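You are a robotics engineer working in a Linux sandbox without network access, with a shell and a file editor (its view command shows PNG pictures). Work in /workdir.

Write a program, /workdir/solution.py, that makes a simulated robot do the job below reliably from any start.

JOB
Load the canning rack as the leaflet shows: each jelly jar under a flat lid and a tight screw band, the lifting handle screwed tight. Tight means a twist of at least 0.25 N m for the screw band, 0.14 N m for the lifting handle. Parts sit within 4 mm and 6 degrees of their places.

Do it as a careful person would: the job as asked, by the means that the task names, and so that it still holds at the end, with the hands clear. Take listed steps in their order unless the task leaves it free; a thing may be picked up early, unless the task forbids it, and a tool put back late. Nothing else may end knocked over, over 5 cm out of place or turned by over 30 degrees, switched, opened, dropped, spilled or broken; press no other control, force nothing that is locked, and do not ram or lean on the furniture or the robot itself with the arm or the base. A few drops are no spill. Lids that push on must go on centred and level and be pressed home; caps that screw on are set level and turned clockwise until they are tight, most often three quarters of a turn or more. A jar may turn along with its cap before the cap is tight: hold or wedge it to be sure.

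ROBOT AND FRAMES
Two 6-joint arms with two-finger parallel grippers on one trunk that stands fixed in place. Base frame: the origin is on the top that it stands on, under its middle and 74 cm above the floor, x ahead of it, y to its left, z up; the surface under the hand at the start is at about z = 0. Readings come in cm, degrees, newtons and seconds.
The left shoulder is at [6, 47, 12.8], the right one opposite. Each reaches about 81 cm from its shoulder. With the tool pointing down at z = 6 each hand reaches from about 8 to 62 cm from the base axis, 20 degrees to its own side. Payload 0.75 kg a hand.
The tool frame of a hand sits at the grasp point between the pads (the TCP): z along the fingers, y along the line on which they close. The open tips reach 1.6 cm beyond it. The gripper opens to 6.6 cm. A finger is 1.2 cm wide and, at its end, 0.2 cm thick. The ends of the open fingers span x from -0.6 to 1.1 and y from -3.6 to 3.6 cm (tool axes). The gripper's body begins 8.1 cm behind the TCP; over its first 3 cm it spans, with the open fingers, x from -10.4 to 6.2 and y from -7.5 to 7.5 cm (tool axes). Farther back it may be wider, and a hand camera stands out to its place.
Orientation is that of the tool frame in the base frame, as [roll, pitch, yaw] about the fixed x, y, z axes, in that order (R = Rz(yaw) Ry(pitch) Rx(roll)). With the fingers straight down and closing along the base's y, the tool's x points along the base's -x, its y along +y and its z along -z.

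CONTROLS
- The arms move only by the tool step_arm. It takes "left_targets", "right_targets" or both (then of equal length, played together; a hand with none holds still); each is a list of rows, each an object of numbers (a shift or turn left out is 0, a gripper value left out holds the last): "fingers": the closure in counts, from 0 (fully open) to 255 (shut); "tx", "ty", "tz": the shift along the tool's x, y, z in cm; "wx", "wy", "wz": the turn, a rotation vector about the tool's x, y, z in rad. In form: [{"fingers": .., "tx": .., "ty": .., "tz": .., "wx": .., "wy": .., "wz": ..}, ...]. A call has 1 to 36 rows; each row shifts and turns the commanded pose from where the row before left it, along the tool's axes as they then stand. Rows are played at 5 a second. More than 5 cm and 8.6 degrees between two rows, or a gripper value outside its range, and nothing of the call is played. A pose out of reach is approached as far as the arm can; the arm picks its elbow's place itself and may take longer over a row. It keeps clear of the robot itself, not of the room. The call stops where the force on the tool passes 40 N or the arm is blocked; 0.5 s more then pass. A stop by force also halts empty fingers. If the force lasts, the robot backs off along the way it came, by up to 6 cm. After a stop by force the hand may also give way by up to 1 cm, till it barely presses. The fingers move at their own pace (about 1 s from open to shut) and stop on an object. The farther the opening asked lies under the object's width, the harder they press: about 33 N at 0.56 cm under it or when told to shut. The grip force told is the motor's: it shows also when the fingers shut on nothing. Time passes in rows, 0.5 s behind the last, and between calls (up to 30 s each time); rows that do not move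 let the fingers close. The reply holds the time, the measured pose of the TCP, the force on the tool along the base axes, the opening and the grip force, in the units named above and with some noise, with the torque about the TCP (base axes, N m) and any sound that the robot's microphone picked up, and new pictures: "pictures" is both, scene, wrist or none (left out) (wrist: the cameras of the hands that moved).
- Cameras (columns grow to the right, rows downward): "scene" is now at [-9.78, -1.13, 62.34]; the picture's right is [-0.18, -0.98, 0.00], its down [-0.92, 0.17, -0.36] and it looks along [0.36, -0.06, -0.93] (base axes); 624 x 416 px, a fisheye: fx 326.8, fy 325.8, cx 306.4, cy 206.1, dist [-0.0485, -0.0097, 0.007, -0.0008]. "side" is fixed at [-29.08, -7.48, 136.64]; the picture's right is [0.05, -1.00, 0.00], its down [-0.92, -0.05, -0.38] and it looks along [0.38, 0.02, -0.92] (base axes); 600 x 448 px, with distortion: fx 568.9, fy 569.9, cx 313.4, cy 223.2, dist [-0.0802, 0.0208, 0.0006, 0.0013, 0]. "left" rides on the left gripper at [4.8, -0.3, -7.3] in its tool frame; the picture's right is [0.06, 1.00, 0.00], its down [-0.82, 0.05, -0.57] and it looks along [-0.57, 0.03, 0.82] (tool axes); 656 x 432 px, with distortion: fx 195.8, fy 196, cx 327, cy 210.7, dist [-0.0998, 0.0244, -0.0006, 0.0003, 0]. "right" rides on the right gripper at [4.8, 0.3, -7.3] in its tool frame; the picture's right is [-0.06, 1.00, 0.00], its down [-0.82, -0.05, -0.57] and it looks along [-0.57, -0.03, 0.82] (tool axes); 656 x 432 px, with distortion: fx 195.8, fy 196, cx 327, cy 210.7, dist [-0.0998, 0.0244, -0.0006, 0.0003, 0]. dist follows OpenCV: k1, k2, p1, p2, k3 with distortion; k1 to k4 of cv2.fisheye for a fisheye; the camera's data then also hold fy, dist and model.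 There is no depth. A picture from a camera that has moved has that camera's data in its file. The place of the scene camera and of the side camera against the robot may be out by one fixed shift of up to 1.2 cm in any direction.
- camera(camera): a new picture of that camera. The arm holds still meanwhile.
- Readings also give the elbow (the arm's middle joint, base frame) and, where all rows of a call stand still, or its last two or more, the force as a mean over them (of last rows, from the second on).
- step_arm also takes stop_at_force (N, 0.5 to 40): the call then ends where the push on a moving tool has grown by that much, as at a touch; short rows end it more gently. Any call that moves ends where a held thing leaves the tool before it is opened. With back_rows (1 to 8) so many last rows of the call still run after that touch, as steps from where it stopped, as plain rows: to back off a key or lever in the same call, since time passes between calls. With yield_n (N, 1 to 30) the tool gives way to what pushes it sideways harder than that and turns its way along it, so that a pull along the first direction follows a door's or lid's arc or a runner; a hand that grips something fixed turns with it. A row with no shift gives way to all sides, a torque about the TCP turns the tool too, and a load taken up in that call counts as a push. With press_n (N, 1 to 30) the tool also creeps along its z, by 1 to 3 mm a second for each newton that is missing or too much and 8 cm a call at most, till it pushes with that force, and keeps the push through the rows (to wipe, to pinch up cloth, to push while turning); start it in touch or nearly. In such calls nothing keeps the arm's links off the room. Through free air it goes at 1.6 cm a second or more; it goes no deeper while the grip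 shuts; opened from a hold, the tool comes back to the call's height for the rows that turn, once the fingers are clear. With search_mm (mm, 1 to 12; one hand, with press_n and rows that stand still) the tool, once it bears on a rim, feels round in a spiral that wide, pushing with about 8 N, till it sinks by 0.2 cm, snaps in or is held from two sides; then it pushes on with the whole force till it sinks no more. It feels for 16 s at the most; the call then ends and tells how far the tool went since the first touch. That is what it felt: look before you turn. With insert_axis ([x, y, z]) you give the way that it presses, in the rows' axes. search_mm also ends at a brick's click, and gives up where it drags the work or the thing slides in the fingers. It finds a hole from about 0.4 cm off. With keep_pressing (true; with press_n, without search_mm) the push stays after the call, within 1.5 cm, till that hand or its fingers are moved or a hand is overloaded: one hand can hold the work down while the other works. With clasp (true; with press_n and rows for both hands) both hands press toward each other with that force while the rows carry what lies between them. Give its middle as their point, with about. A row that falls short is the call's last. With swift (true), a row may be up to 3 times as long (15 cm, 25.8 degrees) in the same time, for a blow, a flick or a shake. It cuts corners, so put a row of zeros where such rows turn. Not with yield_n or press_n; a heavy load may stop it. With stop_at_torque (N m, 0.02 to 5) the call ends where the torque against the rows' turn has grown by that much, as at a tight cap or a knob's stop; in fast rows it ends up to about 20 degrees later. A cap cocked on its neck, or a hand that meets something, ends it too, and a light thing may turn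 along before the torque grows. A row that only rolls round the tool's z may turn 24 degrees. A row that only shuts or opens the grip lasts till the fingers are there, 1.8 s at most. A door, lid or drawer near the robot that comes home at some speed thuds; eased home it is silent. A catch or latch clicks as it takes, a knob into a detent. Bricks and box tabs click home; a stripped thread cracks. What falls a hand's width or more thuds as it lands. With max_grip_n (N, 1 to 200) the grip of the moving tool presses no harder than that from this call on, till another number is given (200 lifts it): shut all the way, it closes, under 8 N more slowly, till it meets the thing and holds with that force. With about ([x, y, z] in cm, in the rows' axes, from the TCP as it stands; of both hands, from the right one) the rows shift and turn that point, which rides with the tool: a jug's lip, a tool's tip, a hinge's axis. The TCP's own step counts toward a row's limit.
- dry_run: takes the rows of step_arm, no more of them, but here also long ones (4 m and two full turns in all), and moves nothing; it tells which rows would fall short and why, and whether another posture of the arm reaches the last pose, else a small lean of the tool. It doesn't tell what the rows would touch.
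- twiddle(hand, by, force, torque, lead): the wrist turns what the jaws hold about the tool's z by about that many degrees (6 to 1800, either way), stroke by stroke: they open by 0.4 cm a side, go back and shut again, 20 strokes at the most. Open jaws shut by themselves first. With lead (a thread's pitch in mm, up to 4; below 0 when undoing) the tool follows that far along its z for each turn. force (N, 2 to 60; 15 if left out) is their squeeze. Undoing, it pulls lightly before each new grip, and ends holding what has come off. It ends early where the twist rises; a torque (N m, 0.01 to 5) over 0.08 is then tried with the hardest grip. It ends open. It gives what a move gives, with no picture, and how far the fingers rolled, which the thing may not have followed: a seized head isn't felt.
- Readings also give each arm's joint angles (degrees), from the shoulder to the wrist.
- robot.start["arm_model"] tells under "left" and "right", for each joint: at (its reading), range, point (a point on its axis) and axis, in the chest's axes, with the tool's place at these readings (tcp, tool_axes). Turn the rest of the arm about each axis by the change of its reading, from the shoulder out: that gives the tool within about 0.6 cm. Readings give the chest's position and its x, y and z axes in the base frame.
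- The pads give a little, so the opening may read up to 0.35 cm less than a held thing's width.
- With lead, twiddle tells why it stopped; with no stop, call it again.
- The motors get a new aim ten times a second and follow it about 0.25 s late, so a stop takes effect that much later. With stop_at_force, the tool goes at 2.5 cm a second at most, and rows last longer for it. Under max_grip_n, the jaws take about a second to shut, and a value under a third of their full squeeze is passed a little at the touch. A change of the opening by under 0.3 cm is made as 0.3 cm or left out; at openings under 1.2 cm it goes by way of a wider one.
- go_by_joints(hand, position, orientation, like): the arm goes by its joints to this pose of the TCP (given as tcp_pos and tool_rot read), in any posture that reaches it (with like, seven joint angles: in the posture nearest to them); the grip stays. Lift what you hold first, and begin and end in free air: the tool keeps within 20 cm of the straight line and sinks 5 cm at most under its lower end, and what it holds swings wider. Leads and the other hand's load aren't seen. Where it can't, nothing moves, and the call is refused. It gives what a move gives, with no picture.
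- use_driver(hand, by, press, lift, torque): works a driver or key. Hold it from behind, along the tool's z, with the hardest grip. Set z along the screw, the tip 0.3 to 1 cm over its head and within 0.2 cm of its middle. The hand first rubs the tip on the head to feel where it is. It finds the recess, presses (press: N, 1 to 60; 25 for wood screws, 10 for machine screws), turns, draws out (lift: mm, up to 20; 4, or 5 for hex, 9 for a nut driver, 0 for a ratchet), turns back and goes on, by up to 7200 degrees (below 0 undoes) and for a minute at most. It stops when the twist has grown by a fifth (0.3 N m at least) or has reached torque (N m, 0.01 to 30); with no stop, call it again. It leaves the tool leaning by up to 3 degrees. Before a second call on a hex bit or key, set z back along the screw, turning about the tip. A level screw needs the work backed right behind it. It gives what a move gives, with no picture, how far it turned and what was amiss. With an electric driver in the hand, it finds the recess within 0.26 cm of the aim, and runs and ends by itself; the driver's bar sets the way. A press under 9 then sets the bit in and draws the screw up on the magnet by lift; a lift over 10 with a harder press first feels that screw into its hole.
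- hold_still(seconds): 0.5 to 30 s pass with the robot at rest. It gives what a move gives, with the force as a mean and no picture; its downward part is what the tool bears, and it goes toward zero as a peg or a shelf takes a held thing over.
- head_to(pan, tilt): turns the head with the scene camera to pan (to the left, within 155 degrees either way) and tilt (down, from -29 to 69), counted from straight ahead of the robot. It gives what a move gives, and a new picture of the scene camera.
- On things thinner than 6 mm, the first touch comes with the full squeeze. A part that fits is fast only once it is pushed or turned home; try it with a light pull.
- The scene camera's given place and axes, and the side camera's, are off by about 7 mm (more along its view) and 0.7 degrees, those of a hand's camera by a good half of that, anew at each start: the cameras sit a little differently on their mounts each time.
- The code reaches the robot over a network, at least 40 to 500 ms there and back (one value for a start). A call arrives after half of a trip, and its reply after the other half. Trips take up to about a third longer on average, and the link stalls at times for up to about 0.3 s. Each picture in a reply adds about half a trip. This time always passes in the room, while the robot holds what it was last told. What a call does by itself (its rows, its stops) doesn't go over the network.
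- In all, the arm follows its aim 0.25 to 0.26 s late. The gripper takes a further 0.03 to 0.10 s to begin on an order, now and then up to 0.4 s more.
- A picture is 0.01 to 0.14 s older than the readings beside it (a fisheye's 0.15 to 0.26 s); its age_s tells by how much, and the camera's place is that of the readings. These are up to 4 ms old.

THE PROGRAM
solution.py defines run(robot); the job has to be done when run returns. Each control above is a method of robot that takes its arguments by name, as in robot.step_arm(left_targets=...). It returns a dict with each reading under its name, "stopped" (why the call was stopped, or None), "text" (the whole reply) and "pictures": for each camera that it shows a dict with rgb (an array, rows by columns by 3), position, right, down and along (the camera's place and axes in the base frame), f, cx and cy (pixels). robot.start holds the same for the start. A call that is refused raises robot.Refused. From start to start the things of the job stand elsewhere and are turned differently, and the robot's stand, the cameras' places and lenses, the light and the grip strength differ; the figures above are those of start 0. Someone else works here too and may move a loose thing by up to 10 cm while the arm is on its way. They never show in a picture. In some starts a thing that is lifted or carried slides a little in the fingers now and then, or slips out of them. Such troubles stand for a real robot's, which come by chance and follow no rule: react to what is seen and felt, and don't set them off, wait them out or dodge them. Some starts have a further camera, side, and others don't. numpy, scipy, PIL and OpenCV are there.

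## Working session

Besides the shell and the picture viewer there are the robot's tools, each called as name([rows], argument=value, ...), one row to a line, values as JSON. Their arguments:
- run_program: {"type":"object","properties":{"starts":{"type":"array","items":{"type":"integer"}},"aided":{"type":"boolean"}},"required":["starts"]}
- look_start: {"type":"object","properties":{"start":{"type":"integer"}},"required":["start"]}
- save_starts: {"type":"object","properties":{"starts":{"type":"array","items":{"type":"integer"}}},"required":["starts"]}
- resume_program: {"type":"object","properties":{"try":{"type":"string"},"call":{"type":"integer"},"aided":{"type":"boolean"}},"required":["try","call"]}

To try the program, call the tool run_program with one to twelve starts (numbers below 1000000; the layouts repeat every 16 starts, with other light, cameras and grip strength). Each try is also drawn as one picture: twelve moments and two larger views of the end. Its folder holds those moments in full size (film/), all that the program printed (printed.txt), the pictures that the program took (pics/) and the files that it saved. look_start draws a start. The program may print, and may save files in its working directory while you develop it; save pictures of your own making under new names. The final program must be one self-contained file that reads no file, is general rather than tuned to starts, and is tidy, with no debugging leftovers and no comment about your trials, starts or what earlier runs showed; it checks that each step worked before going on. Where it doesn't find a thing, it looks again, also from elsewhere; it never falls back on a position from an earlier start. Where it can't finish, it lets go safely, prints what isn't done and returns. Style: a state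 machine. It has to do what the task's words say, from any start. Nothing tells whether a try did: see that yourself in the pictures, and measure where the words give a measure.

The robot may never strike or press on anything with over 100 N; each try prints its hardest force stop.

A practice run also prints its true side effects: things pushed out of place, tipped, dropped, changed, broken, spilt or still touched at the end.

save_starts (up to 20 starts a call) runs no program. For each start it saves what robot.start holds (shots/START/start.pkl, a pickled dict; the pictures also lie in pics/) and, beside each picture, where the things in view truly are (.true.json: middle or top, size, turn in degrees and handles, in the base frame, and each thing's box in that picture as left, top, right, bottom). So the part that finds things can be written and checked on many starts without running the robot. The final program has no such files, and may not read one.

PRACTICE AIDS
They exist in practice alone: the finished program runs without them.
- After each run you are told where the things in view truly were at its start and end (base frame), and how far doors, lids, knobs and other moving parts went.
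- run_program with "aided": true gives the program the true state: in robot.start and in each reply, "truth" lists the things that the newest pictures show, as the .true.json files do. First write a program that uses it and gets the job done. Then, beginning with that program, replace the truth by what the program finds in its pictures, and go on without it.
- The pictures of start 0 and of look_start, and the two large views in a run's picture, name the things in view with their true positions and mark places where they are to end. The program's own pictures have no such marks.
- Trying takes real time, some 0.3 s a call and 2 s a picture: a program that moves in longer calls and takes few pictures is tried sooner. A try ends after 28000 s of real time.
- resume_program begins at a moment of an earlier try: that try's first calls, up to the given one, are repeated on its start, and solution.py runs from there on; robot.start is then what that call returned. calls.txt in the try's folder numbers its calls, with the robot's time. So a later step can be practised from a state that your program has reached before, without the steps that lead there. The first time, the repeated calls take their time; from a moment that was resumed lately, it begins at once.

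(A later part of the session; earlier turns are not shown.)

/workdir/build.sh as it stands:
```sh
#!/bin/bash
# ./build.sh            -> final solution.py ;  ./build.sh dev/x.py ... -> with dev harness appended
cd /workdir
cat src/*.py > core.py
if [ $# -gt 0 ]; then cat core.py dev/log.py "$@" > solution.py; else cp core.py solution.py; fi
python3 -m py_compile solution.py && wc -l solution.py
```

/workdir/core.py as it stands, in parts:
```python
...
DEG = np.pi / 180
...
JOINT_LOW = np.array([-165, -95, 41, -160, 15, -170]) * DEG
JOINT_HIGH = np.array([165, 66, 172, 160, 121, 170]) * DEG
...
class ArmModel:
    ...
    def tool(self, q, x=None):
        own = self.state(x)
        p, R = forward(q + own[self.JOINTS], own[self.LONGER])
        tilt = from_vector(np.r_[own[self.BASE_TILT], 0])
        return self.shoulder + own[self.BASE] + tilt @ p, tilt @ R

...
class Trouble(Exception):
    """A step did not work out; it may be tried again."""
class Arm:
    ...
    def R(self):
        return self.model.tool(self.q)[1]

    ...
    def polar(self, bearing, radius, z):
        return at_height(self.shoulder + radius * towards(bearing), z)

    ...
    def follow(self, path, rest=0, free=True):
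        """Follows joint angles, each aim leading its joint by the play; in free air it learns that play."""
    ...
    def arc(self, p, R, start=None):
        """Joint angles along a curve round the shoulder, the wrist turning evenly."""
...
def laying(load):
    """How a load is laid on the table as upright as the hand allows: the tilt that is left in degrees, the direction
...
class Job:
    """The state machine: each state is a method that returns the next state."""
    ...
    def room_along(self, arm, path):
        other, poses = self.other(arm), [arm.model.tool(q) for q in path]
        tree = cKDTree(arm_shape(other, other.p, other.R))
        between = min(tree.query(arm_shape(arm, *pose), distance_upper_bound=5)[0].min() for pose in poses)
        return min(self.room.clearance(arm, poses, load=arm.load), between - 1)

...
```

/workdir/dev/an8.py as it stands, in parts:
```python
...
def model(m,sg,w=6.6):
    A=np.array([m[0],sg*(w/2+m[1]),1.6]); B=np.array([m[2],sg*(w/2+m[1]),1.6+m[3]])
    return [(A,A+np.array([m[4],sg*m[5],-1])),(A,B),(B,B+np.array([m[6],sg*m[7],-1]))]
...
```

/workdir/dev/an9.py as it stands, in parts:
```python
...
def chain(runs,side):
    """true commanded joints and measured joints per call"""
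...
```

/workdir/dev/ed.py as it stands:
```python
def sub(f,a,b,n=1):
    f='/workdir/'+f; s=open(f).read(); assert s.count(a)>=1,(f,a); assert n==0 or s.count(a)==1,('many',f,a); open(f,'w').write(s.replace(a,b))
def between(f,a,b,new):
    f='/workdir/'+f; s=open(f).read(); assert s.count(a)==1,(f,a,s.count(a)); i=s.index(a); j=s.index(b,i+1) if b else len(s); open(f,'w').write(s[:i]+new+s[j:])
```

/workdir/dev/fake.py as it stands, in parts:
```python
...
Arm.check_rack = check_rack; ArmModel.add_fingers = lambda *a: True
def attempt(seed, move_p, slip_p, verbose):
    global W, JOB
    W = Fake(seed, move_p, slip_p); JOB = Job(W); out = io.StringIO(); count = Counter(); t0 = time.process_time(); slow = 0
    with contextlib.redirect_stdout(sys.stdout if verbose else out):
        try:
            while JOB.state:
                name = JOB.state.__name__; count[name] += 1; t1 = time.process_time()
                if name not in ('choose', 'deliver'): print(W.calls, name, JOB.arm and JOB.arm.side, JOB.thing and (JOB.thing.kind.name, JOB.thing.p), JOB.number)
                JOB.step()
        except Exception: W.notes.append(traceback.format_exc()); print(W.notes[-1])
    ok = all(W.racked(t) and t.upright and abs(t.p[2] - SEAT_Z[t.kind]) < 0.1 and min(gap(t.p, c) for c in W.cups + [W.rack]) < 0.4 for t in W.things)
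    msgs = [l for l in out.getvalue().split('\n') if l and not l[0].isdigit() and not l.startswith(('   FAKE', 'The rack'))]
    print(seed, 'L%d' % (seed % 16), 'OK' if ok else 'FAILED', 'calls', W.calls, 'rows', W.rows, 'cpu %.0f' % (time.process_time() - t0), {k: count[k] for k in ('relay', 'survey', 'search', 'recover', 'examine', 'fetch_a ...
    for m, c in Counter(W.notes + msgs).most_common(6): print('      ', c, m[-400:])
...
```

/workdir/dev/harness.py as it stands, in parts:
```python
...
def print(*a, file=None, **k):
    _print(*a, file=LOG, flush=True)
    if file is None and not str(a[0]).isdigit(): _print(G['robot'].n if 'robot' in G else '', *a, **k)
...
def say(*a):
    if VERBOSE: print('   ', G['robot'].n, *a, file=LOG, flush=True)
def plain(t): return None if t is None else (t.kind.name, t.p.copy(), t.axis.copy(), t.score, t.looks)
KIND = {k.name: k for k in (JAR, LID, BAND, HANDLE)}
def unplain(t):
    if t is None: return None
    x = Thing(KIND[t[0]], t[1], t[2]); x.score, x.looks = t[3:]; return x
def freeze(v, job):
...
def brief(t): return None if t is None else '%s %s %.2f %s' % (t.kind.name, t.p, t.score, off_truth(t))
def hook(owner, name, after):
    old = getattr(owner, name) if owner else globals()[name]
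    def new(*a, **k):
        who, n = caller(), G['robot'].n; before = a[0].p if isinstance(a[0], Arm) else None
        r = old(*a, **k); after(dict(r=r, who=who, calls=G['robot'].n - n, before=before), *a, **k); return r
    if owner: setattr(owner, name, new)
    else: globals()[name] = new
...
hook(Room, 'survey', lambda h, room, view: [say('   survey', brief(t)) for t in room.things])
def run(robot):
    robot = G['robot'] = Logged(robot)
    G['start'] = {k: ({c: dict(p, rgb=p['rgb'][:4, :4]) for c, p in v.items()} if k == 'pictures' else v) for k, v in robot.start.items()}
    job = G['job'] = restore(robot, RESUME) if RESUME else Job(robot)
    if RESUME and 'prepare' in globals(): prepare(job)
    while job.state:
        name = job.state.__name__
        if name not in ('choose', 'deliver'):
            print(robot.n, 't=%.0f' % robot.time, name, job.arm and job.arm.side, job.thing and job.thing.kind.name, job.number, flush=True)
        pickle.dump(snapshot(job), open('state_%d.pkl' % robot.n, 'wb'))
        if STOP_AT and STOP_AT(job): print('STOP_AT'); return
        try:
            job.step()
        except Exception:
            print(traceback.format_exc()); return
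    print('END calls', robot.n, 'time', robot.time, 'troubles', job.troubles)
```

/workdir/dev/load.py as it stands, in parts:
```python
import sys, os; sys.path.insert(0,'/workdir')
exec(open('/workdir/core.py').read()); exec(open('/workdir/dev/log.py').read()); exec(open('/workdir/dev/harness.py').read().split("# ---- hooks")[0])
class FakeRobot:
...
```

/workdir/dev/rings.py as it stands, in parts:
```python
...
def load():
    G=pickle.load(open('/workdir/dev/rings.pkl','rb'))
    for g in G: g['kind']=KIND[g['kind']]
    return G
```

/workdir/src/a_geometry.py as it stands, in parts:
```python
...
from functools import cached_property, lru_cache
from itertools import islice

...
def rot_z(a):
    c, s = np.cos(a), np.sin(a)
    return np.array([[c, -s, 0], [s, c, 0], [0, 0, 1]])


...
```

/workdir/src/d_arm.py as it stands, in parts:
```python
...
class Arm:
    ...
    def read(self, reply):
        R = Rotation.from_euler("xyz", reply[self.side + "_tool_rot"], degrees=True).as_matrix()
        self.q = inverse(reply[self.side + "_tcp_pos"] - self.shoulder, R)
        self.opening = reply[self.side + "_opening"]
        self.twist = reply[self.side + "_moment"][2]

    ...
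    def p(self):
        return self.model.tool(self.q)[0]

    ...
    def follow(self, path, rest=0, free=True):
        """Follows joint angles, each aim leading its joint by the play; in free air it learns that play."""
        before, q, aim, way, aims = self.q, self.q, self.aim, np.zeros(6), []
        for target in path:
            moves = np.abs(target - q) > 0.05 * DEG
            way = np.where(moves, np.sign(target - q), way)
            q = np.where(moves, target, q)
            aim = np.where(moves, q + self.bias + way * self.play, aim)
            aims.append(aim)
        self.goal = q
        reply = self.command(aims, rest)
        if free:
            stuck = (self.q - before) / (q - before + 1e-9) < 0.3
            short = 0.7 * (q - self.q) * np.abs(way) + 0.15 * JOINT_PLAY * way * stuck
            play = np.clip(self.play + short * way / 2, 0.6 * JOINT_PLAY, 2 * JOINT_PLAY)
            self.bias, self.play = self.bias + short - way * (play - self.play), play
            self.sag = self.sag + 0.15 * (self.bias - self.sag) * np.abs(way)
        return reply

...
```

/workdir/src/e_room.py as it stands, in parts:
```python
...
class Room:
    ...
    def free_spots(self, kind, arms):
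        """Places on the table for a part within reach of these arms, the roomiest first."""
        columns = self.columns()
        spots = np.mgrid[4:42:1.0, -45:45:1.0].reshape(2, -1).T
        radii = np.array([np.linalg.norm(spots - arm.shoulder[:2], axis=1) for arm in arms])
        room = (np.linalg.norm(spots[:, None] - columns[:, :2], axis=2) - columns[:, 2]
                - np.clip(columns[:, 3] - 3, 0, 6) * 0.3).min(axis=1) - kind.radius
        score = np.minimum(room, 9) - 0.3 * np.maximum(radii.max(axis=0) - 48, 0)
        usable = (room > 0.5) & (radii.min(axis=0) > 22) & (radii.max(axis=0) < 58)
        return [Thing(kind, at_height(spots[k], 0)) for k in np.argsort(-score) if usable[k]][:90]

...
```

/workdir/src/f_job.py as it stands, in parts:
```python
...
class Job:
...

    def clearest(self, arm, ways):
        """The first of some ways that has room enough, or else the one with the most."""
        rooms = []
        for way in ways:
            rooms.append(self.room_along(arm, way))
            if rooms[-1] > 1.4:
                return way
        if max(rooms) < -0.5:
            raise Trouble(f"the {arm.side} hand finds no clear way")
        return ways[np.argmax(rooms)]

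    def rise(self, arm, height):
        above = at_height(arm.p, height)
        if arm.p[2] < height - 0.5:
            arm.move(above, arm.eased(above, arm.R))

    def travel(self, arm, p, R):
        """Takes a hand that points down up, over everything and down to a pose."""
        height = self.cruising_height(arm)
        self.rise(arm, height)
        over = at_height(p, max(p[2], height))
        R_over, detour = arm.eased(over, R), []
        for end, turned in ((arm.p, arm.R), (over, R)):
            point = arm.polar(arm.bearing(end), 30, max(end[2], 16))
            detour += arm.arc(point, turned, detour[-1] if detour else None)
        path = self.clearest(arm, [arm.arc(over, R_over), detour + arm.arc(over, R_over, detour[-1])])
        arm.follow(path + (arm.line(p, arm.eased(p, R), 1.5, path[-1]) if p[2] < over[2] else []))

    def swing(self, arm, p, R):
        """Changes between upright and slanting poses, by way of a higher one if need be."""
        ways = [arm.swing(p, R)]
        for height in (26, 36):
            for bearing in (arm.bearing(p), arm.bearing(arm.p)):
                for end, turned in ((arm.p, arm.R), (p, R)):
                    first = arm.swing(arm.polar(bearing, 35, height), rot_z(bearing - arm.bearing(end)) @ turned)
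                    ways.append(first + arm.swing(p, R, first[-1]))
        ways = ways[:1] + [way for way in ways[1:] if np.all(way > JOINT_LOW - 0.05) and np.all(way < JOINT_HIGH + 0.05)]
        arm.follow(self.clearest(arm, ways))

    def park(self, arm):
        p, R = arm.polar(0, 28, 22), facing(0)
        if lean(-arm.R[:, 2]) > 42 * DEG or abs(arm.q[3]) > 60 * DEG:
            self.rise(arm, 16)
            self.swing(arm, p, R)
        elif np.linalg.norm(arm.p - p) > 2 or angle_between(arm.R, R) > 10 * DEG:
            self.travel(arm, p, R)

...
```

```bash
cd /workdir; python3 - <<'EOF'
exec(open('/workdir/dev/ed.py').read())
sub('src/d_arm.py',"        for target in path:\n            moves","        for target in np.clip(path, JOINT_LOW[5] - 2 * DEG, JOINT_HIGH + 2 * DEG):\n            moves")
f='dev/harness.py'
sub(f,"(t.kind.name, t.p.copy(), t.axis.copy(), t.score, t.looks)","(t.kind.name, t.p.copy(), t.axis.copy(), t.score, t.looks, t.astray)")
sub(f,"x.score, x.looks = t[3:]","x.score, x.looks, x.astray = t[3:]")
sub(f,"def run(robot):","""hook(None, 'find_anyhow', lambda h, views, kind, centre, leniency: say('anyhow', kind.name, centre, len(views), [brief(t) + ' axis %s' % t.axis for t in h['r']]))
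hook(Room, 'plan_any_grip', lambda h, room, thing: say('any grip', brief(thing), thing.axis, h['r'] and (h['r'][0].side, h['r'][1], 'along', h['r'][2][:, 2], 'across', h['r'][2][:, 1], h['r'][3])))
hook(Room, 'plan_laying', lambda h, room, arm, taker: say('laying', arm.load.p, arm.load.axis, laying(arm.load), h['r'] and (h['r'][0].p, h['r'][1] / DEG)))
hook(None, 'shifted', lambda h, view, thing, *a, **k: h['who'] == 'fetch_anyhow' and say('shifted', thing.p, '->', brief(h['r'])))
def run(robot):""")
EOF
./build.sh >/dev/null; (timeout 550 python3 dev/fake.py 0 12 0.02 0.25 > /tmp/f1.txt 2>&1 &) ; timeout 550 python3 dev/fake.py 12 24 0.02 0.25 > /tmp/f2.txt 2>&1; sleep 20; cat /tmp/f1.txt /tmp/f2.txt | cut -c1-250
```

```text
0 L0 OK calls 1217 rows 6331 cpu 22 {'relay': 3, 'survey': 6, 'search': 1, 'recover': 4, 'examine': 11, 'fetch_anyhow': 4}
       2 put_in_rack: the jar has left the fingers
       1 dropped jar by 2.0 axis [0. 0. 1.]
       1 dropped jar by 9.1 axis [-0.28 -0.96  0.  ]
       1 dropped jar by 9.4 axis [0. 0. 1.]
       1 dropped handle by 7.8 axis [ 0.42 -0.91  0.  ]
       1 dropped handle by 1.3 axis [ 0.42 -0.91  0.  ]
1 L1 OK calls 1242 rows 6376 cpu 22 {'relay': 7, 'survey': 6, 'search': 0, 'recover': 3, 'examine': 15, 'fetch_anyhow': 2}
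       2 dropped band by 9.3 axis [0. 0. 1.]
       1 dropped lid by 3.4 axis [-0. -0. -1.]
       1 dropped lid by 2.7 axis [0. 0. 1.]
       1 put_in_rack: the lid has left the fingers
       1 relay: the band has left the fingers
       1 put_in_rack: the band has left the fingers
2 L2 OK calls 1221 rows 6286 cpu 21 {'relay': 3, 'survey': 6, 'search': 2, 'recover': 2, 'examine': 13, 'fetch_anyhow': 3}
       2 put_in_rack: the jar has left the fingers
       1 dropped jar by 8.9 axis [ 1.  -0.1  0. ]
       1 dropped jar by 8.8 axis [ 0.78 -0.63  0.  ]
       1 dropped jar by 3.5 axis [0. 0. 1.]
       1 HIT lay_down 1 ('hand', 'left', -0.22, array([16.7,  8. ,  7.5]))
       1 HIT lay_down 2 ('hand', 'left', -1.1, array([16.7,  8. ,  5.7]))
3 L3 OK calls 1283 rows 6679 cpu 22 {'relay': 4, 'survey': 8, 'search': 0, 'recover': 4, 'examine': 16, 'fetch_anyhow': 4}
       1 dropped jar by 9.1 axis [0. 0. 1.]
       1 dropped lid by 3.4 axis [0. 0. 1.]
       1 dropped band by 3.4 axis [-0. -0. -1.]
       1 dropped band by 1.1 axis [0. 0. 1.]
       1 dropped handle by 3.5 axis [0.83 0.56 0.  ]
       1 put_in_rack: the jar has left the fingers
4 L4 OK calls 1242 rows 5851 cpu 20 {'relay': 5, 'survey': 6, 'search': 1, 'recover': 2, 'examine': 7, 'fetch_anyhow': 3}
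       1 dropped band by 3.5 axis [-0. -0. -1.]
       1 dropped band by 1.1 axis [0. 0. 1.]
       1 HIT lay_down 9 ('hand', 'right', -0.4, array([  8.7, -18.5,  16.3]))
       1 dropped handle by 2.0 axis [ 0.85 -0.53 -0.  ]
       1 put_in_rack: the band has left the fingers
       1 lay_down: the handle has left the fingers
5 L5 OK calls 1413 rows 7338 cpu 27 {'relay': 7, 'survey': 10, 'search': 0, 'recover': 5, 'examine': 23, 'fetch_anyhow': 2}
       3 put_in_rack: the band has left the fingers
       2 dropped band by 9.3 axis [0. 0. 1.]
       1 dropped lid by 1.3 axis [0. 0. 1.]
       1 dropped band by 7.5 axis [0. 0. 1.]
       1 dropped handle by 9.6 axis [-0.39 -0.92  0.  ]
       1 fetch: the hand does not get over the lid
6 L6 FAILED calls 1291 rows 7199 cpu 28 {'relay': 5, 'survey': 15, 'search': 1, 'recover': 12, 'examine': 23, 'fetch_anyhow': 6}
       7 survey: the left hand finds no clear way
       2 HIT recover 1 ('hand', 'right', -1.5, array([16. , -7.9,  3.8]))
       1 dropped jar by 4.7 axis [0. 0. 1.]
       1 dropped lid by 9.6 axis [-0. -0. -1.]
       1 dropped lid by 1.6 axis [0. 0. 1.]
       1 dropped band by 9.1 axis [-0. -0. -1.]
7 L7 FAILED calls 329 rows 1779 cpu 7 {'relay': 0, 'survey': 9, 'search': 3, 'recover': 5, 'examine': 4, 'fetch_anyhow': 4}
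       3 survey: the left hand finds no clear way
       2 put_in_rack: the jar has left the fingers
       1 dropped jar by 9.1 axis [-0.14 -0.99  0.  ]
       1 dropped jar by 10.7 axis [0. 0. 1.]
       1 dropped jar by 9.0 axis [-0.84 -0.55  0.  ]
       1 dropped jar by 3.5 axis [ 0.84 -0.54  0.  ]
8 L8 FAILED calls 968 rows 5012 cpu 19 {'relay': 9, 'survey': 10, 'search': 1, 'recover': 8, 'examine': 17, 'fetch_anyhow': 1}
       4 HIT lay_down 2 ('hand', 'right', np.float64(-0.33), array([15.3, -7.3,  1.4]))
       4 relay: the band has left the fingers
       3 put_in_rack: the band has left the fingers
       2 dropped lid by 1.3 axis [0. 0. 1.]
       2 dropped band by 9.3 axis [0. 0. 1.]
       2 put_in_rack: the lid has left the fingers
9 L9 OK calls 1646 rows 8562 cpu 28 {'relay': 6, 'survey': 11, 'search': 2, 'recover': 8, 'examine': 28, 'fetch_anyhow': 7}
       3 put_in_rack: the jar has left the fingers
       2 dropped handle by 1.4 axis [-0.64 -0.77 -0.  ]
       2 lay_down: the handle has left the fingers
       1 dropped jar by 4.7 axis [0. 0. 1.]
       1 dropped jar by 9.1 axis [0.68 0.74 0.  ]
       1 dropped jar by 4.9 axis [0.86 0.51 0.  ]
10 L10 OK calls 1740 rows 9092 cpu 32 {'relay': 9, 'survey': 14, 'search': 2, 'recover': 7, 'examine': 27, 'fetch_anyhow': 8}
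       3 put_in_rack: the jar has left the fingers
       2 dropped lid by 2.0 axis [-0. -0. -1.]
       1 dropped jar by 9.0 axis [0.27 0.96 0.  ]
       1 dropped jar by 3.4 axis [0.55 0.83 0.  ]
       1 dropped jar by 6.1 axis [0. 0. 1.]
       1 dropped lid by 9.0 axis [0. 0. 1.]
11 L11 FAILED calls 623 rows 3103 cpu 13 {'relay': 3, 'survey': 13, 'search': 1, 'recover': 11, 'examine': 9, 'fetch_anyhow': 2}
       8 survey: the right hand finds no clear way
       1 dropped jar by 9.1 axis [ 0.7  -0.72  0.  ]
       1 dropped jar by 8.8 axis [0. 0. 1.]
       1 dropped band by 10.4 axis [-0. -0. -1.]
       1 dropped band by 1.1 axis [0. 0. 1.]
       1 put_in_rack: the jar has left the fingers
12 L12 OK calls 1225 rows 6012 cpu 21 {'relay': 3, 'survey': 4, 'search': 2, 'recover': 2, 'examine': 10, 'fetch_anyhow': 5}
       1 dropped jar by 9.0 axis [-0.92  0.39  0.  ]
       1 dropped band by 9.3 axis [ 1.   -0.01  0.  ]
       1 dropped band by 9.1 axis [-0. -0. -1.]
       1 dropped band by 1.0 axis [0. 0. 1.]
       1 put_in_rack: the jar has left the fingers
       1 put_in_rack: the band has left the fingers
13 L13 OK calls 1030 rows 5174 cpu 18 {'relay': 1, 'survey': 4, 'search': 0, 'recover': 2, 'examine': 8, 'fetch_anyhow': 2}
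       2 put_in_rack: the band has left the fingers
       1 dropped band by 3.4 axis [-0. -0. -1.]
       1 dropped band by 1.2 axis [0. 0. 1.]
       1 dropped band by 2.0 axis [0. 0. 1.]
14 L14 OK calls 1262 rows 6582 cpu 23 {'relay': 3, 'survey': 7, 'search': 0, 'recover': 4, 'examine': 15, 'fetch_anyhow': 4}
       3 dropped band by 1.1 axis [0. 0. 1.]
       3 put_in_rack: the band has left the fingers
       1 dropped jar by 2.0 axis [0. 0. 1.]
       1 dropped band by 9.4 axis [-0. -0. -1.]
       1 dropped band by 4.9 axis [-0. -0. -1.]
       1 dropped band by 9.7 axis [-0. -0. -1.]
15 L15 OK calls 1303 rows 6882 cpu 24 {'relay': 5, 'survey': 5, 'search': 0, 'recover': 3, 'examine': 15, 'fetch_anyhow': 5}
       1 dropped lid by 6.3 axis [-0. -0. -1.]
       1 dropped lid by 3.4 axis [-0. -0. -1.]
       1 dropped lid by 2.0 axis [-0. -0. -1.]
       1 dropped lid by 10.3 axis [-0. -0. -1.]
       1 dropped lid by 1.7 axis [0. 0. 1.]
       1 dropped band by 1.3 axis [0. 0. 1.]
16 L0 FAILED calls 563 rows 2780 cpu 12 {'relay': 2, 'survey': 12, 'search': 0, 'recover': 9, 'examine': 6, 'fetch_anyhow': 1}
       7 survey: the right hand finds no clear way
       2 put_in_rack: the band has left the fingers
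       1 dropped band by 9.3 axis [0. 0. 1.]
       1 dropped band by 3.5 axis [-0. -0. -1.]
       1 dropped band by 1.1 axis [0. 0. 1.]
       1 lay_down: the right hand finds no clear way
17 L1 OK calls 1304 rows 6752 cpu 24 {'relay': 6, 'survey': 8, 'search': 0, 'recover': 4, 'examine': 18, 'fetch_anyhow': 2}
       2 put_in_rack: the band has left the fingers
       1 dropped lid by 2.0 axis [0. 0. 1.]
       1 dropped band by 9.1 axis [-0. -0. -1.]
       1 dropped band by 1.1 axis [0. 0. 1.]
       1 dropped band by 9.4 axis [0. 0. 1.]
       1 dropped handle by 1.3 axis [0. 0. 1.]
18 L2 OK calls 1119 rows 5549 cpu 20 {'relay': 2, 'survey': 4, 'search': 1, 'recover': 2, 'examine': 9, 'fetch_anyhow': 3}
       2 put_in_rack: the jar has left the fingers
       1 dropped jar by 8.8 axis [-0.11 -0.99  0.  ]
       1 dropped jar by 9.1 axis [0. 0. 1.]
19 L3 OK calls 1573 rows 8530 cpu 32 {'relay': 4, 'survey': 12, 'search': 0, 'recover': 7, 'examine': 31, 'fetch_anyhow': 5}
       3 put_in_rack: the jar has left the fingers
       3 put_in_rack: the band has left the fingers
       2 dropped jar by 1.3 axis [0. 0. 1.]
       1 dropped jar by 9.1 axis [0. 0. 1.]
       1 dropped lid by 9.7 axis [0. 0. 1.]
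       1 dropped band by 3.4 axis [-0. -0. -1.]
20 L4 OK calls 1056 rows 5037 cpu 18 {'relay': 5, 'survey': 4, 'search': 0, 'recover': 1, 'examine': 6, 'fetch_anyhow': 2}
       1 dropped handle by 14.7 axis [0.07 1.   0.  ]
       1 lay_down: the handle has left the fingers
21 L5 OK calls 1437 rows 7385 cpu 30 {'relay': 7, 'survey': 11, 'search': 0, 'recover': 7, 'examine': 21, 'fetch_anyhow': 3}
       5 put_in_rack: the band has left the fingers
       1 dropped jar by 9.3 axis [0. 0. 1.]
       1 dropped jar by 3.4 axis [0. 0. 1.]
       1 dropped band by 6.1 axis [-0. -0. -1.]
       1 dropped band by 1.1 axis [0. 0. 1.]
       1 dropped band by 2.0 axis [0. 0. 1.]
22 L6 OK calls 1130 rows 5544 cpu 20 {'relay': 5, 'survey': 7, 'search': 0, 'recover': 3, 'examine': 10, 'fetch_anyhow': 1}
       2 HIT tighten_band 1 ('arms', array([26.8, 12.7,  8.4]))
       2 put_in_rack: the jar has left the fingers
       1 dropped jar by 7.4 axis [0. 0. 1.]
       1 dropped jar by 4.7 axis [0. 0. 1.]
       1 dropped band by 2.0 axis [0. 0. 1.]
       1 HIT tighten_band 2 ('arms', array([26.8, 12.7,  8.4]))
23 L7 OK calls 1472 rows 7841 cpu 26 {'relay': 3, 'survey': 11, 'search': 4, 'recover': 7, 'examine': 17, 'fetch_anyhow': 5}
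       6 put_in_rack: the jar has left the fingers
       1 dropped jar by 6.1 axis [-1.   0.1  0. ]
       1 dropped jar by 4.7 axis [0. 0. 1.]
       1 dropped jar by 2.0 axis [0. 0. 1.]
       1 dropped jar by 9.0 axis [ 0.99 -0.15  0.  ]
       1 dropped jar by 6.0 axis [0. 0. 1.]
```

```bash
cd /workdir; for s in 7 16; do python3 dev/fake.py $s $((s+1)) 0.02 0.25 -v > /tmp/v$s.txt 2>&1 & done; wait; for s in 6 11; do python3 dev/fake.py $s $((s+1)) 0.02 0.25 -v > /tmp/v$s.txt 2>&1 & done; wait; for s in 7 16 6 11; do echo == $s; grep -n -B14 -m1 "no clear way" /tmp/v$s.txt | cut -c1-200; done
```

```text
== 7
26-159 examine left ('jar', array([14., 24.,  0.])) 2
27-171 survey left ('jar', array([14., 24.,  0.])) 2
28-174 search left ('jar', array([14., 24.,  0.])) 2
29-182 fetch_anyhow left ('jar', array([50.46, 21.93,  2.8 ])) 1
30-199 lay_down left ('jar', array([50.46, 21.93,  2.8 ])) 1
31-   FAKE 200 dropped jar by 3.5 axis [ 0.84 -0.54  0.  ]
32-215 examine left ('jar', array([14., 18.,  0.])) 2
33-227 survey left ('jar', array([14., 18.,  0.])) 2
34-230 search left ('jar', array([14., 18.,  0.])) 2
35-238 fetch_anyhow left ('jar', array([44.97, 21.83,  2.8 ])) 1
36-255 lay_down left ('jar', array([44.97, 21.83,  2.8 ])) 1
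37-271 examine left ('jar', array([ 4., 24.,  0.])) 1
38-283 fetch_anyhow left ('jar', array([ 4.29, 27.38,  2.8 ])) 1
39-300 lay_down left ('jar', array([ 4.29, 27.38,  2.8 ])) 1
40:lay_down: the left hand finds no clear way
== 16
51-453 examine right ('band', array([ 17.16, -15.17,   0.  ])) 3
52-   FAKE moved band [  7.21 -13.41   0.  ] [  3.26 -19.19   0.  ]
53-465 survey right ('band', array([ 17.16, -15.17,   0.  ])) 3
54-468 examine right ('band', array([  2.27, -19.35,   0.  ])) 3
55-480 fetch right ('band', array([  3.25, -19.19,   0.  ])) 3
56-491 put_in_rack right ('band', array([  3.25, -19.19,   0.  ])) 3
57-   FAKE 492 dropped band by 3.5 axis [-0. -0. -1.]
58-put_in_rack: the band has left the fingers
59-494 recover right ('band', array([  3.25, -19.19,   0.  ])) 3
60-500 survey right ('band', array([  3.25, -19.19,   0.  ])) 3
61-501 examine right ('band', array([  3.05, -19.36,   0.  ])) 3
62-513 fetch_anyhow right ('band', array([  3.23, -19.18,   1.5 ])) 3
63-529 lay_down right ('band', array([  3.23, -19.18,   1.5 ])) 3
64-   FAKE 540 dropped band by 1.1 axis [0. 0. 1.]
65:lay_down: the right hand finds no clear way
== 6
124-1155 lay_down left ('handle', array([13.99, 34.83,  1.5 ])) 4
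125-   FAKE 1156 dropped handle by 3.4 axis [-0.71  0.71  0.  ]
126-lay_down: the handle has left the fingers
127-1160 recover left ('handle', array([13.99, 34.83,  1.5 ])) 4
128-1168 survey left ('handle', array([13.99, 34.83,  1.5 ])) 4
129-1169 examine left ('handle', array([22.91, 27.24,  1.5 ])) 4
130-1181 fetch_anyhow left ('handle', array([22.76, 27.82,  1.5 ])) 4
131-1196 lay_down left ('handle', array([22.76, 27.82,  1.5 ])) 4
132-   FAKE 1198 dropped handle by 14.2 axis [ 0.41 -0.91  0.  ]
133-1211 examine left ('handle', array([ 7., 21.,  0.])) 4
134-1223 survey left ('handle', array([ 7., 21.,  0.])) 4
135-1226 examine left ('handle', array([15.74, 35.79,  1.5 ])) 4
136-1238 fetch_anyhow left ('handle', array([15.75, 35.63,  1.5 ])) 4
137-1253 lay_down left ('handle', array([15.75, 35.63,  1.5 ])) 4
138:lay_down: the left hand finds no clear way
== 11
20-178 inspect left ('jar', array([22.11, 38.91,  0.  ])) 0
21-181 examine right ('jar', array([31., 19.,  0.])) 3
22-194 fetch left ('jar', array([30.92, 19.05,  0.  ])) 2
23-207 relay left ('jar', array([30.92, 19.05,  0.  ])) 2
24-217 examine left ('jar', array([ 9., -9.,  0.])) 3
25-   FAKE moved jar [ 9.1 18.7  0. ] [-0.45 21.09  0.  ]
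26-231 fetch right ('jar', array([ 9.08, -8.95,  0.  ])) 2
27-246 put_in_rack right ('jar', array([ 9.08, -8.95,  0.  ])) 2
28-262 inspect right ('jar', array([ 9.08, -8.95,  0.  ])) 2
29-265 fetch left ('jar', array([ 9.12, 18.72,  0.  ])) 3
30-267 examine left ('jar', array([-0.44, 21.11,  0.  ])) 3
31-279 fetch left ('jar', array([-0.47, 21.14,  0.  ])) 3
32-292 relay left ('jar', array([-0.47, 21.14,  0.  ])) 3
33-   FAKE 293 dropped jar by 8.8 axis [0. 0. 1.]
34:relay: the left hand finds no clear way
```

```bash
cd /workdir; python3 - <<'EOF'
exec(open('/workdir/dev/ed.py').read())
sub('dev/fake.py',"def attempt(","""_clearest = Job.clearest
def clearest(job, arm, ways):
    try: return _clearest(job, arm, ways)
    except Trouble:
        if '-v' in sys.argv:
            print('   WAYS from', arm.p, arm.R[:, 2], arm.q / DEG, 'to', arm.model.tool(ways[0][-1])[0], 'here %.2f' % job.room_along(arm, [arm.q]), 'load', arm.load and (arm.load.p, arm.load.axis))
            for w in ways: print('      ', np.array([job.room_along(arm, [q]) for q in w])[:26])
        raise
Job.clearest = clearest
def attempt(""")
EOF
for s in 7 16; do python3 dev/fake.py $s $((s+1)) 0.02 0.25 -v > /tmp/v$s.txt 2>&1 & done; wait; for s in 6 11; do python3 dev/fake.py $s $((s+1)) 0.02 0.25 -v > /tmp/v$s.txt 2>&1 & done; wait; for s in 7 16 6 11; do echo == $s; grep -n -A7 -m2 "WAYS" /tmp/v$s.txt | cut -c1-220; done
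```

```text
== 7
40:   WAYS from [-0.43 20.27 16.  ] [ 0.66  0.56 -0.5 ] [-117.46   19.56   96.32   22.53  120.15 -156.5 ] to [34.01 47.01 22.  ] here 4.00 load None
41-       [ 2.79  0.93 -0.63 -1.87 -1.56 -1.46 -0.73  0.94  2.62  4.    4.    4.    4.    4.    4.    4.    4.    4.    4.    4.    4.    4.    4.    4.    4.    4.  ]
42-       [ 2.7   0.72 -1.02 -2.53 -2.35 -2.5  -1.52 -0.19  1.41  3.21  4.    4.    4.    4.    4.    4.    4.    4.    4.    4.    4.    4.    4.    4.    4.    4.  ]
43-       [4.   4.   3.74 3.37 3.02 2.7  2.4  2.12 1.87 1.65 1.45 1.27 1.12 1.   0.9  0.82 0.77 0.75 0.75 0.78 0.83 0.9  1.   0.89 0.57 0.28]
44-       [ 2.63  0.48 -1.38 -2.99 -2.69 -2.47 -2.58 -1.12  0.5   2.27  4.    4.    4.    4.    4.    4.    4.    4.    4.    4.    4.    4.    4.    4.    4.    4.  ]
45-       [ 4.    3.81  3.49  3.16  2.75  2.36  2.    1.66  1.34  1.05  0.78  0.53  0.31  0.12 -0.05 -0.19 -0.31 -0.41 -0.47 -0.5  -0.51 -0.48 -0.42 -0.32 -0.19 -0.36]
46-lay_down: the left hand finds no clear way
47-316 recover left ('jar', array([ 4.29, 27.38,  2.8 ])) 1
--
49:   WAYS from [-0.43 20.27 16.  ] [ 0.66  0.56 -0.5 ] [-117.46   19.56   96.32   22.53  120.15 -156.5 ] to [34.01 47.01 22.  ] here 4.00 load None
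50-       [ 2.79  0.93 -0.63 -1.87 -1.56 -1.46 -0.73  0.94  2.62  4.    4.    4.    4.    4.    4.    4.    4.    4.    4.    4.    4.    4.    4.    4.    4.    4.  ]
51-       [ 2.7   0.72 -1.02 -2.53 -2.35 -2.5  -1.52 -0.19  1.41  3.21  4.    4.    4.    4.    4.    4.    4.    4.    4.    4.    4.    4.    4.    4.    4.    4.  ]
52-       [4.   4.   3.74 3.37 3.02 2.7  2.4  2.12 1.87 1.65 1.45 1.27 1.12 1.   0.9  0.82 0.77 0.75 0.75 0.78 0.83 0.9  1.   0.89 0.57 0.28]
53-       [ 2.63  0.48 -1.38 -2.99 -2.69 -2.47 -2.58 -1.12  0.5   2.27  4.    4.    4.    4.    4.    4.    4.    4.    4.    4.    4.    4.    4.    4.    4.    4.  ]
54-       [ 4.    3.81  3.49  3.16  2.75  2.36  2.    1.66  1.34  1.05  0.78  0.53  0.31  0.12 -0.05 -0.19 -0.31 -0.41 -0.47 -0.5  -0.51 -0.48 -0.42 -0.32 -0.19 -0.36]
55-survey: the left hand finds no clear way
56-318 recover left ('jar', array([ 4.29, 27.38,  2.8 ])) 1
== 16
65:   WAYS from [ -2.63 -16.7   16.  ] [ 0.93 -0.18 -0.31] [128.78  24.36  96.7  -43.77 117.6  141.45] to [ 34.   -46.99  22.  ] here 4.00 load None
66-       [ 2.91  2.17  2.01  2.33  0.35 -1.23 -1.24 -0.85 -0.57  0.72  2.91  4.    4.    4.    4.    4.    4.    4.    4.    4.    4.    4.    4.    4.    4.    4.  ]
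67-       [ 2.77  1.82  1.4   1.54 -0.35 -2.49 -2.82 -2.59 -2.63 -0.37  2.05  4.    4.    4.    4.    4.    4.    4.    4.    4.    4.    4.    4.    4.    4.    4.  ]
68-       [ 3.93  3.62  3.36  3.13  2.95  2.78  2.65  2.55  2.49  2.46  2.1   1.71  1.36  1.04  0.74  0.47  0.22 -0.05 -0.38 -0.66 -0.88 -1.02 -1.03 -1.23 -1.52 -1.81]
69-       [ 2.67  1.54  0.88  0.92 -1.01 -3.4  -3.79 -2.92 -2.49 -1.    1.35  3.97  4.    4.    4.    4.    4.    4.    4.    4.    4.    4.    4.    4.    4.    4.  ]
70-       [ 3.86  3.46  3.1   2.78  2.49  2.24  2.02  1.83  1.69  1.58  1.16  0.65  0.18 -0.24 -0.62 -0.97 -1.28 -1.56 -1.82 -2.04 -2.23 -2.38 -2.54 -2.75 -2.9  -3.05]
71-lay_down: the right hand finds no clear way
72-542 recover right ('band', array([  3.23, -19.18,   1.5 ])) 3
--
74:   WAYS from [ -2.63 -16.7   16.  ] [ 0.93 -0.18 -0.31] [128.78  24.36  96.7  -43.77 117.6  141.45] to [ 34.   -46.99  22.  ] here 4.00 load None
75-       [ 2.91  2.17  2.01  2.33  0.35 -1.23 -1.24 -0.85 -0.57  0.72  2.91  4.    4.    4.    4.    4.    4.    4.    4.    4.    4.    4.    4.    4.    4.    4.  ]
76-       [ 2.77  1.82  1.4   1.54 -0.35 -2.49 -2.82 -2.59 -2.63 -0.37  2.05  4.    4.    4.    4.    4.    4.    4.    4.    4.    4.    4.    4.    4.    4.    4.  ]
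77-       [ 3.93  3.62  3.36  3.13  2.95  2.78  2.65  2.55  2.49  2.46  2.1   1.71  1.36  1.04  0.74  0.47  0.22 -0.05 -0.38 -0.66 -0.88 -1.02 -1.03 -1.23 -1.52 -1.81]
78-       [ 2.67  1.54  0.88  0.92 -1.01 -3.4  -3.79 -2.92 -2.49 -1.    1.35  3.97  4.    4.    4.    4.    4.    4.    4.    4.    4.    4.    4.    4.    4.    4.  ]
79-       [ 3.86  3.46  3.1   2.78  2.49  2.24  2.02  1.83  1.69  1.58  1.16  0.65  0.18 -0.24 -0.62 -0.97 -1.28 -1.56 -1.82 -2.04 -2.23 -2.38 -2.54 -2.75 -2.9  -3.05]
80-survey: the right hand finds no clear way
81-544 recover right ('band', array([  3.23, -19.18,   1.5 ])) 3
== 6
138:   WAYS from [ 2.12 17.92 16.  ] [ 0.73  0.46 -0.5 ] [-115.8    19.32   96.7    30.73  116.21 -147.92] to [34.   46.99 22.  ] here 3.02 load None
139-       [ 1.79  0.06 -1.23 -1.88 -1.03 -1.03  0.68  2.64  4.    4.    4.    4.    4.    4.    4.    4.    4.    4.    4.    4.    4.    4.    4.    4.    4.    4.  ]
140-       [ 1.68 -0.23 -1.8  -2.75 -2.02 -2.04 -0.25  1.7   3.62  4.    4.    4.    4.    4.    4.    4.    4.    4.    4.    4.    4.    4.    4.    4.    4.    4.  ]
141-       [ 2.97  2.93  2.53  2.07  1.64  1.25  0.9   0.58  0.3   0.06 -0.14 -0.3  -0.41 -0.48 -0.51 -0.51 -0.46 -0.38 -0.27 -0.13  0.05  0.25  0.47  0.73  1.01  0.89]
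142-       [ 1.58 -0.52 -2.29 -3.44 -2.92 -2.25 -0.87  0.84  2.76  4.    4.    4.    4.    4.    4.    4.    4.    4.    4.    4.    4.    4.    4.    4.    4.    4.  ]
143-       [ 2.82  2.6   2.2   1.72  1.26  0.78  0.31 -0.12 -0.52 -0.9  -1.24 -1.54 -1.8  -2.01 -2.17 -2.27 -2.3  -2.27 -2.18 -2.03 -1.83 -1.59 -1.32 -1.   -0.66 -0.27]
144-lay_down: the left hand finds no clear way
145-1270 recover left ('handle', array([15.75, 35.63,  1.5 ])) 4
--
147:   WAYS from [ 2.12 17.92 16.  ] [ 0.73  0.46 -0.5 ] [-115.8    19.32   96.7    30.73  116.21 -147.92] to [34.   46.99 22.  ] here 3.02 load None
148-       [ 1.79  0.06 -1.23 -1.88 -1.03 -1.03  0.68  2.64  4.    4.    4.    4.    4.    4.    4.    4.    4.    4.    4.    4.    4.    4.    4.    4.    4.    4.  ]
149-       [ 1.68 -0.23 -1.8  -2.75 -2.02 -2.04 -0.25  1.7   3.62  4.    4.    4.    4.    4.    4.    4.    4.    4.    4.    4.    4.    4.    4.    4.    4.    4.  ]
150-       [ 2.97  2.93  2.53  2.07  1.64  1.25  0.9   0.58  0.3   0.06 -0.14 -0.3  -0.41 -0.48 -0.51 -0.51 -0.46 -0.38 -0.27 -0.13  0.05  0.25  0.47  0.73  1.01  0.89]
151-       [ 1.58 -0.52 -2.29 -3.44 -2.92 -2.25 -0.87  0.84  2.76  4.    4.    4.    4.    4.    4.    4.    4.    4.    4.    4.    4.    4.    4.    4.    4.    4.  ]
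152-       [ 2.82  2.6   2.2   1.72  1.26  0.78  0.31 -0.12 -0.52 -0.9  -1.24 -1.54 -1.8  -2.01 -2.17 -2.27 -2.3  -2.27 -2.18 -2.03 -1.83 -1.59 -1.32 -1.   -0.66 -0.27]
153-survey: the left hand finds no clear way
154-1272 recover left ('handle', array([15.75, 35.63,  1.5 ])) 4
== 11
34:   WAYS from [-0.49 20.8  14.1 ] [ 0.  0. -1.] [-103.88  -14.22  122.23    0.     71.99   -0.  ] to [ 8.92 -8.74 14.1 ] here 4.00 load (array([0.27, 0.  , 5.3 ]), array([ 0.,  0., -1.]))
35-       [ 4.    3.19  1.87  0.89  0.29  0.07  0.06 -0.2  -1.15 -1.85 -1.96 -2.19 -2.81 -2.68 -2.91 -2.79 -2.65 -2.   -0.99  0.35  2.04]
36-       [4.   3.1  3.11 2.97 3.08 3.53 4.   4.   4.   4.   4.   4.   4.   4.   4.   4.   4.   4.   4.   4.   4.   4.   4.   4.   2.01 0.77]
37-relay: the left hand finds no clear way
38-293 recover left ('jar', array([-0.47, 21.14,  0.  ])) 3
39-299 survey left ('jar', array([-0.47, 21.14,  0.  ])) 3
40-300 examine left ('jar', array([-1.24, 21.5 ,  0.  ])) 3
41-312 fetch left ('jar', array([-0.41, 21.  ,  0.  ])) 3
--
77:   WAYS from [ -1.59 -17.48  16.  ] [ 0.93 -0.21 -0.31] [127.65  23.01  98.97 -42.77 117.39 142.72] to [ 33.98 -47.01  22.  ] here 4.00 load None
78-       [ 3.39  2.83  2.97  2.22  0.21 -0.57 -0.63 -0.19  0.09  1.58  3.72  4.    4.    4.    4.    4.    4.    4.    4.    4.    4.    4.    4.    4.    4.    4.  ]
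79-       [ 3.23  2.46  2.33  1.67 -0.53 -1.84 -2.22 -1.98 -1.82  0.44  2.81  4.    4.    4.    4.    4.    4.    4.    4.    4.    4.    4.    4.    4.    4.    4.  ]
80-       [ 4.    3.84  3.54  3.29  3.08  2.9   2.74  2.62  2.53  2.46  2.43  2.24  1.93  1.64  1.37  1.12  0.85  0.51  0.19 -0.16 -0.53 -0.88 -1.16 -1.34 -1.37 -1.26]
81-       [ 3.11  2.12  1.78  1.24 -1.03 -2.94 -3.52 -2.69 -2.38 -0.26  2.07  4.    4.    4.    4.    4.    4.    4.    4.    4.    4.    4.    4.    4.    4.    4.  ]
82-       [ 4.    3.64  3.24  2.88  2.55  2.25  1.99  1.76  1.56  1.41  1.29  0.98  0.56  0.19 -0.15 -0.45 -0.73 -0.99 -1.28 -1.64 -2.05 -1.86 -2.04 -2.21 -2.34 -2.42]
83-lay_down: the right hand finds no clear way
84-600 recover right ('band', array([ 39.06, -25.3 ,   1.5 ])) 0
```

```bash
cd /workdir; python3 - <<'EOF'
exec(open('/workdir/dev/ed.py').read())
sub('src/a_geometry.py',"from itertools import islice","from itertools import chain, islice, product")
f='src/f_job.py'
between(f,"    def clearest(self, arm, ways):","    def rise(",'''    def detours(self, arm, p, R):
        """Ways to a pose by way of a higher one nearer the shoulder."""
        ends = (arm.p, arm.R), (p, R)
        bearings = [share * arm.bearing(end) for share in (1, 0.7) for end in (p, arm.p)]
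        for radius, height, bearing, (end, turned) in product((35, 27, 20), (26, 36), bearings, ends):
            way = arm.swing(arm.polar(bearing, radius, height), rot_z(bearing - arm.bearing(end)) @ turned)
            if np.all(way[-1] > JOINT_LOW - 0.05) and np.all(way[-1] < JOINT_HIGH + 0.05):
                yield way + arm.swing(p, R, way[-1])

    def clearest(self, arm, ways, p, R):
        """The first of some ways to a pose, or of the detours, that has room enough, or else the one with the most."""
        best = -0.5, None
        for way in chain(ways, self.detours(arm, p, R)):
            room = self.room_along(arm, way)
            if room > min(1.4, self.room_along(arm, way[:1] + way[-1:]) - 0.3) and room > 0:
                return way
            best = max(best, (room, way), key=lambda option: option[0])
        if best[1] is None:
            raise Trouble(f"the {arm.side} hand finds no clear way")
        return best[1]

''')
sub(f,"detour + arm.arc(over, R_over, detour[-1])])","detour + arm.arc(over, R_over, detour[-1])], over, R_over)")
between(f,"    def swing(self, arm, p, R):","    def park(",'''    def swing(self, arm, p, R):
        """Changes between upright and slanting poses."""
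        arm.follow(self.clearest(arm, [arm.swing(p, R)], p, R))

''')
sub('src/e_room.py',"score = np.minimum(room, 9) - 0.3 * np.maximum(radii.max(axis=0) - 48, 0)","score = np.minimum(room, 9) - 0.3 * np.maximum(radii.max(axis=0) - 48, 0) - 0.3 * np.maximum(12 - spots[:, 0], 0)")
f='dev/fake.py'
sub(f,"def clearest(job, arm, ways):\n    try: return _clearest(job, arm, ways)","def clearest(job, arm, ways, p, R):\n    try: return _clearest(job, arm, ways, p, R)")
EOF
./build.sh >/dev/null; (timeout 570 python3 dev/fake.py 0 18 0.02 0.25 > /tmp/f1.txt 2>&1 &) ; timeout 570 python3 dev/fake.py 18 36 0.02 0.25 > /tmp/f2.txt 2>&1; sleep 5; cat /tmp/f1.txt /tmp/f2.txt | grep -v "dropped\|left the fingers" | cut -c1-250
```

```text
0 L0 OK calls 1111 rows 5697 cpu 19 {'relay': 3, 'survey': 6, 'search': 1, 'recover': 2, 'examine': 9, 'fetch_anyhow': 2}
1 L1 OK calls 1241 rows 6375 cpu 22 {'relay': 7, 'survey': 6, 'search': 0, 'recover': 3, 'examine': 15, 'fetch_anyhow': 2}
2 L2 OK calls 1221 rows 6286 cpu 21 {'relay': 3, 'survey': 6, 'search': 2, 'recover': 2, 'examine': 13, 'fetch_anyhow': 3}
       1 HIT lay_down 1 ('hand', 'left', -0.22, array([16.7,  8. ,  7.5]))
       1 HIT lay_down 2 ('hand', 'left', -1.1, array([16.7,  8. ,  5.7]))
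3 L3 OK calls 1591 rows 8469 cpu 29 {'relay': 7, 'survey': 15, 'search': 0, 'recover': 9, 'examine': 29, 'fetch_anyhow': 4}
4 L4 OK calls 1099 rows 5128 cpu 19 {'relay': 5, 'survey': 5, 'search': 0, 'recover': 1, 'examine': 6, 'fetch_anyhow': 3}
       3 HIT lay_down 2 ('hand', 'right', np.float64(-0.26), array([ 12.2, -24.3,   1.1]))
       1 HIT lay_down 2 ('hand', 'right', -0.5, array([  9.3, -23.4,   5. ]))
       1 HIT lay_down 2 ('hand', 'right', np.float64(-0.25), array([ 12.2, -24.3,   1.1]))
       1 HIT lay_down 1 ('hand', 'right', np.float64(-0.25), array([ 12.2, -24.3,   1.1]))
5 L5 OK calls 1408 rows 7309 cpu 27 {'relay': 7, 'survey': 10, 'search': 0, 'recover': 5, 'examine': 23, 'fetch_anyhow': 2}
       1 fetch: the hand does not get over the lid
6 L6 OK calls 1214 rows 5978 cpu 22 {'relay': 5, 'survey': 5, 'search': 0, 'recover': 3, 'examine': 14, 'fetch_anyhow': 2}
       2 HIT tighten_band 1 ('hand', 'left', -0.28, array([26. , 13.8,  4.8]))
       2 HIT tighten_band 1 ('arms', array([26.7, 12.8,  8.4]))
7 L7 FAILED calls 1323 rows 7313 cpu 24 {'relay': 4, 'survey': 13, 'search': 2, 'recover': 10, 'examine': 20, 'fetch_anyhow': 7}
8 L8 OK calls 1460 rows 7390 cpu 25 {'relay': 7, 'survey': 11, 'search': 0, 'recover': 9, 'examine': 21, 'fetch_anyhow': 3}
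9 L9 FAILED calls 944 rows 4912 cpu 20 {'relay': 6, 'survey': 10, 'search': 1, 'recover': 8, 'examine': 18, 'fetch_anyhow': 4}
10 L10 OK calls 2004 rows 10566 cpu 36 {'relay': 8, 'survey': 16, 'search': 4, 'recover': 13, 'examine': 33, 'fetch_anyhow': 7}
11 L11 OK calls 1148 rows 5820 cpu 19 {'relay': 2, 'survey': 6, 'search': 1, 'recover': 3, 'examine': 12, 'fetch_anyhow': 5}
12 L12 OK calls 1225 rows 6012 cpu 20 {'relay': 3, 'survey': 4, 'search': 2, 'recover': 2, 'examine': 10, 'fetch_anyhow': 5}
13 L13 OK calls 1030 rows 5166 cpu 19 {'relay': 1, 'survey': 4, 'search': 0, 'recover': 2, 'examine': 8, 'fetch_anyhow': 2}
14 L14 OK calls 1327 rows 6922 cpu 27 {'relay': 4, 'survey': 6, 'search': 0, 'recover': 4, 'examine': 21, 'fetch_anyhow': 3}
18 L2 OK calls 1319 rows 6806 cpu 23 {'relay': 1, 'survey': 7, 'search': 4, 'recover': 4, 'examine': 12, 'fetch_anyhow': 6}
19 L3 OK calls 1196 rows 6162 cpu 21 {'relay': 4, 'survey': 7, 'search': 0, 'recover': 4, 'examine': 15, 'fetch_anyhow': 1}
20 L4 OK calls 1395 rows 6891 cpu 23 {'relay': 5, 'survey': 7, 'search': 2, 'recover': 3, 'examine': 12, 'fetch_anyhow': 4}
       1 HIT lay_down 2 ('hand', 'right', np.float64(-0.39), array([ 12.2, -19.3,   1. ]))
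       1 HIT lay_down 2 ('hand', 'right', np.float64(-0.52), array([ 12.2, -19.3,   0.9]))
21 L5 OK calls 1248 rows 6133 cpu 24 {'relay': 7, 'survey': 6, 'search': 0, 'recover': 3, 'examine': 16, 'fetch_anyhow': 2}
22 L6 FAILED calls 595 rows 3101 cpu 12 {'relay': 2, 'survey': 8, 'search': 0, 'recover': 6, 'examine': 11, 'fetch_anyhow': 1}
23 L7 OK calls 1137 rows 5938 cpu 20 {'relay': 3, 'survey': 5, 'search': 2, 'recover': 3, 'examine': 7, 'fetch_anyhow': 3}
24 L8 OK calls 1034 rows 4701 cpu 16 {'relay': 5, 'survey': 3, 'search': 0, 'recover': 1, 'examine': 6, 'fetch_anyhow': 1}
25 L9 FAILED calls 711 rows 3661 cpu 15 {'relay': 5, 'survey': 7, 'search': 0, 'recover': 4, 'examine': 11, 'fetch_anyhow': 2}
26 L10 OK calls 1430 rows 7281 cpu 25 {'relay': 9, 'survey': 7, 'search': 1, 'recover': 4, 'examine': 18, 'fetch_anyhow': 5}
27 L11 OK calls 1164 rows 5578 cpu 18 {'relay': 4, 'survey': 8, 'search': 1, 'recover': 5, 'examine': 9, 'fetch_anyhow': 2}
28 L12 OK calls 1190 rows 5763 cpu 19 {'relay': 4, 'survey': 8, 'search': 0, 'recover': 4, 'examine': 16, 'fetch_anyhow': 1}
29 L13 OK calls 947 rows 4572 cpu 14 {'relay': 1, 'survey': 3, 'search': 0, 'recover': 1, 'examine': 3, 'fetch_anyhow': 2}
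30 L14 OK calls 1090 rows 5553 cpu 17 {'relay': 4, 'survey': 5, 'search': 0, 'recover': 3, 'examine': 7, 'fetch_anyhow': 3}
31 L15 OK calls 1100 rows 5584 cpu 19 {'relay': 4, 'survey': 5, 'search': 0, 'recover': 2, 'examine': 10, 'fetch_anyhow': 1}
32 L0 OK calls 1324 rows 7004 cpu 22 {'relay': 3, 'survey': 9, 'search': 1, 'recover': 7, 'examine': 14, 'fetch_anyhow': 5}
33 L1 OK calls 1032 rows 4882 cpu 17 {'relay': 6, 'survey': 3, 'search': 0, 'recover': 1, 'examine': 4, 'fetch_anyhow': 1}
34 L2 OK calls 1060 rows 5229 cpu 18 {'relay': 2, 'survey': 4, 'search': 1, 'recover': 2, 'examine': 6, 'fetch_anyhow': 3}
       1 HIT fetch_anyhow 3 ('load', 'left', -0.99, array([23.6,  1.9,  2.9]))
       1 HIT lay_down 3 ('load', 'left', -0.49, array([23.6,  1.9,  5.7]))
35 L3 OK calls 1544 rows 8198 cpu 29 {'relay': 4, 'survey': 10, 'search': 3, 'recover': 7, 'examine': 15, 'fetch_anyhow': 6}
```

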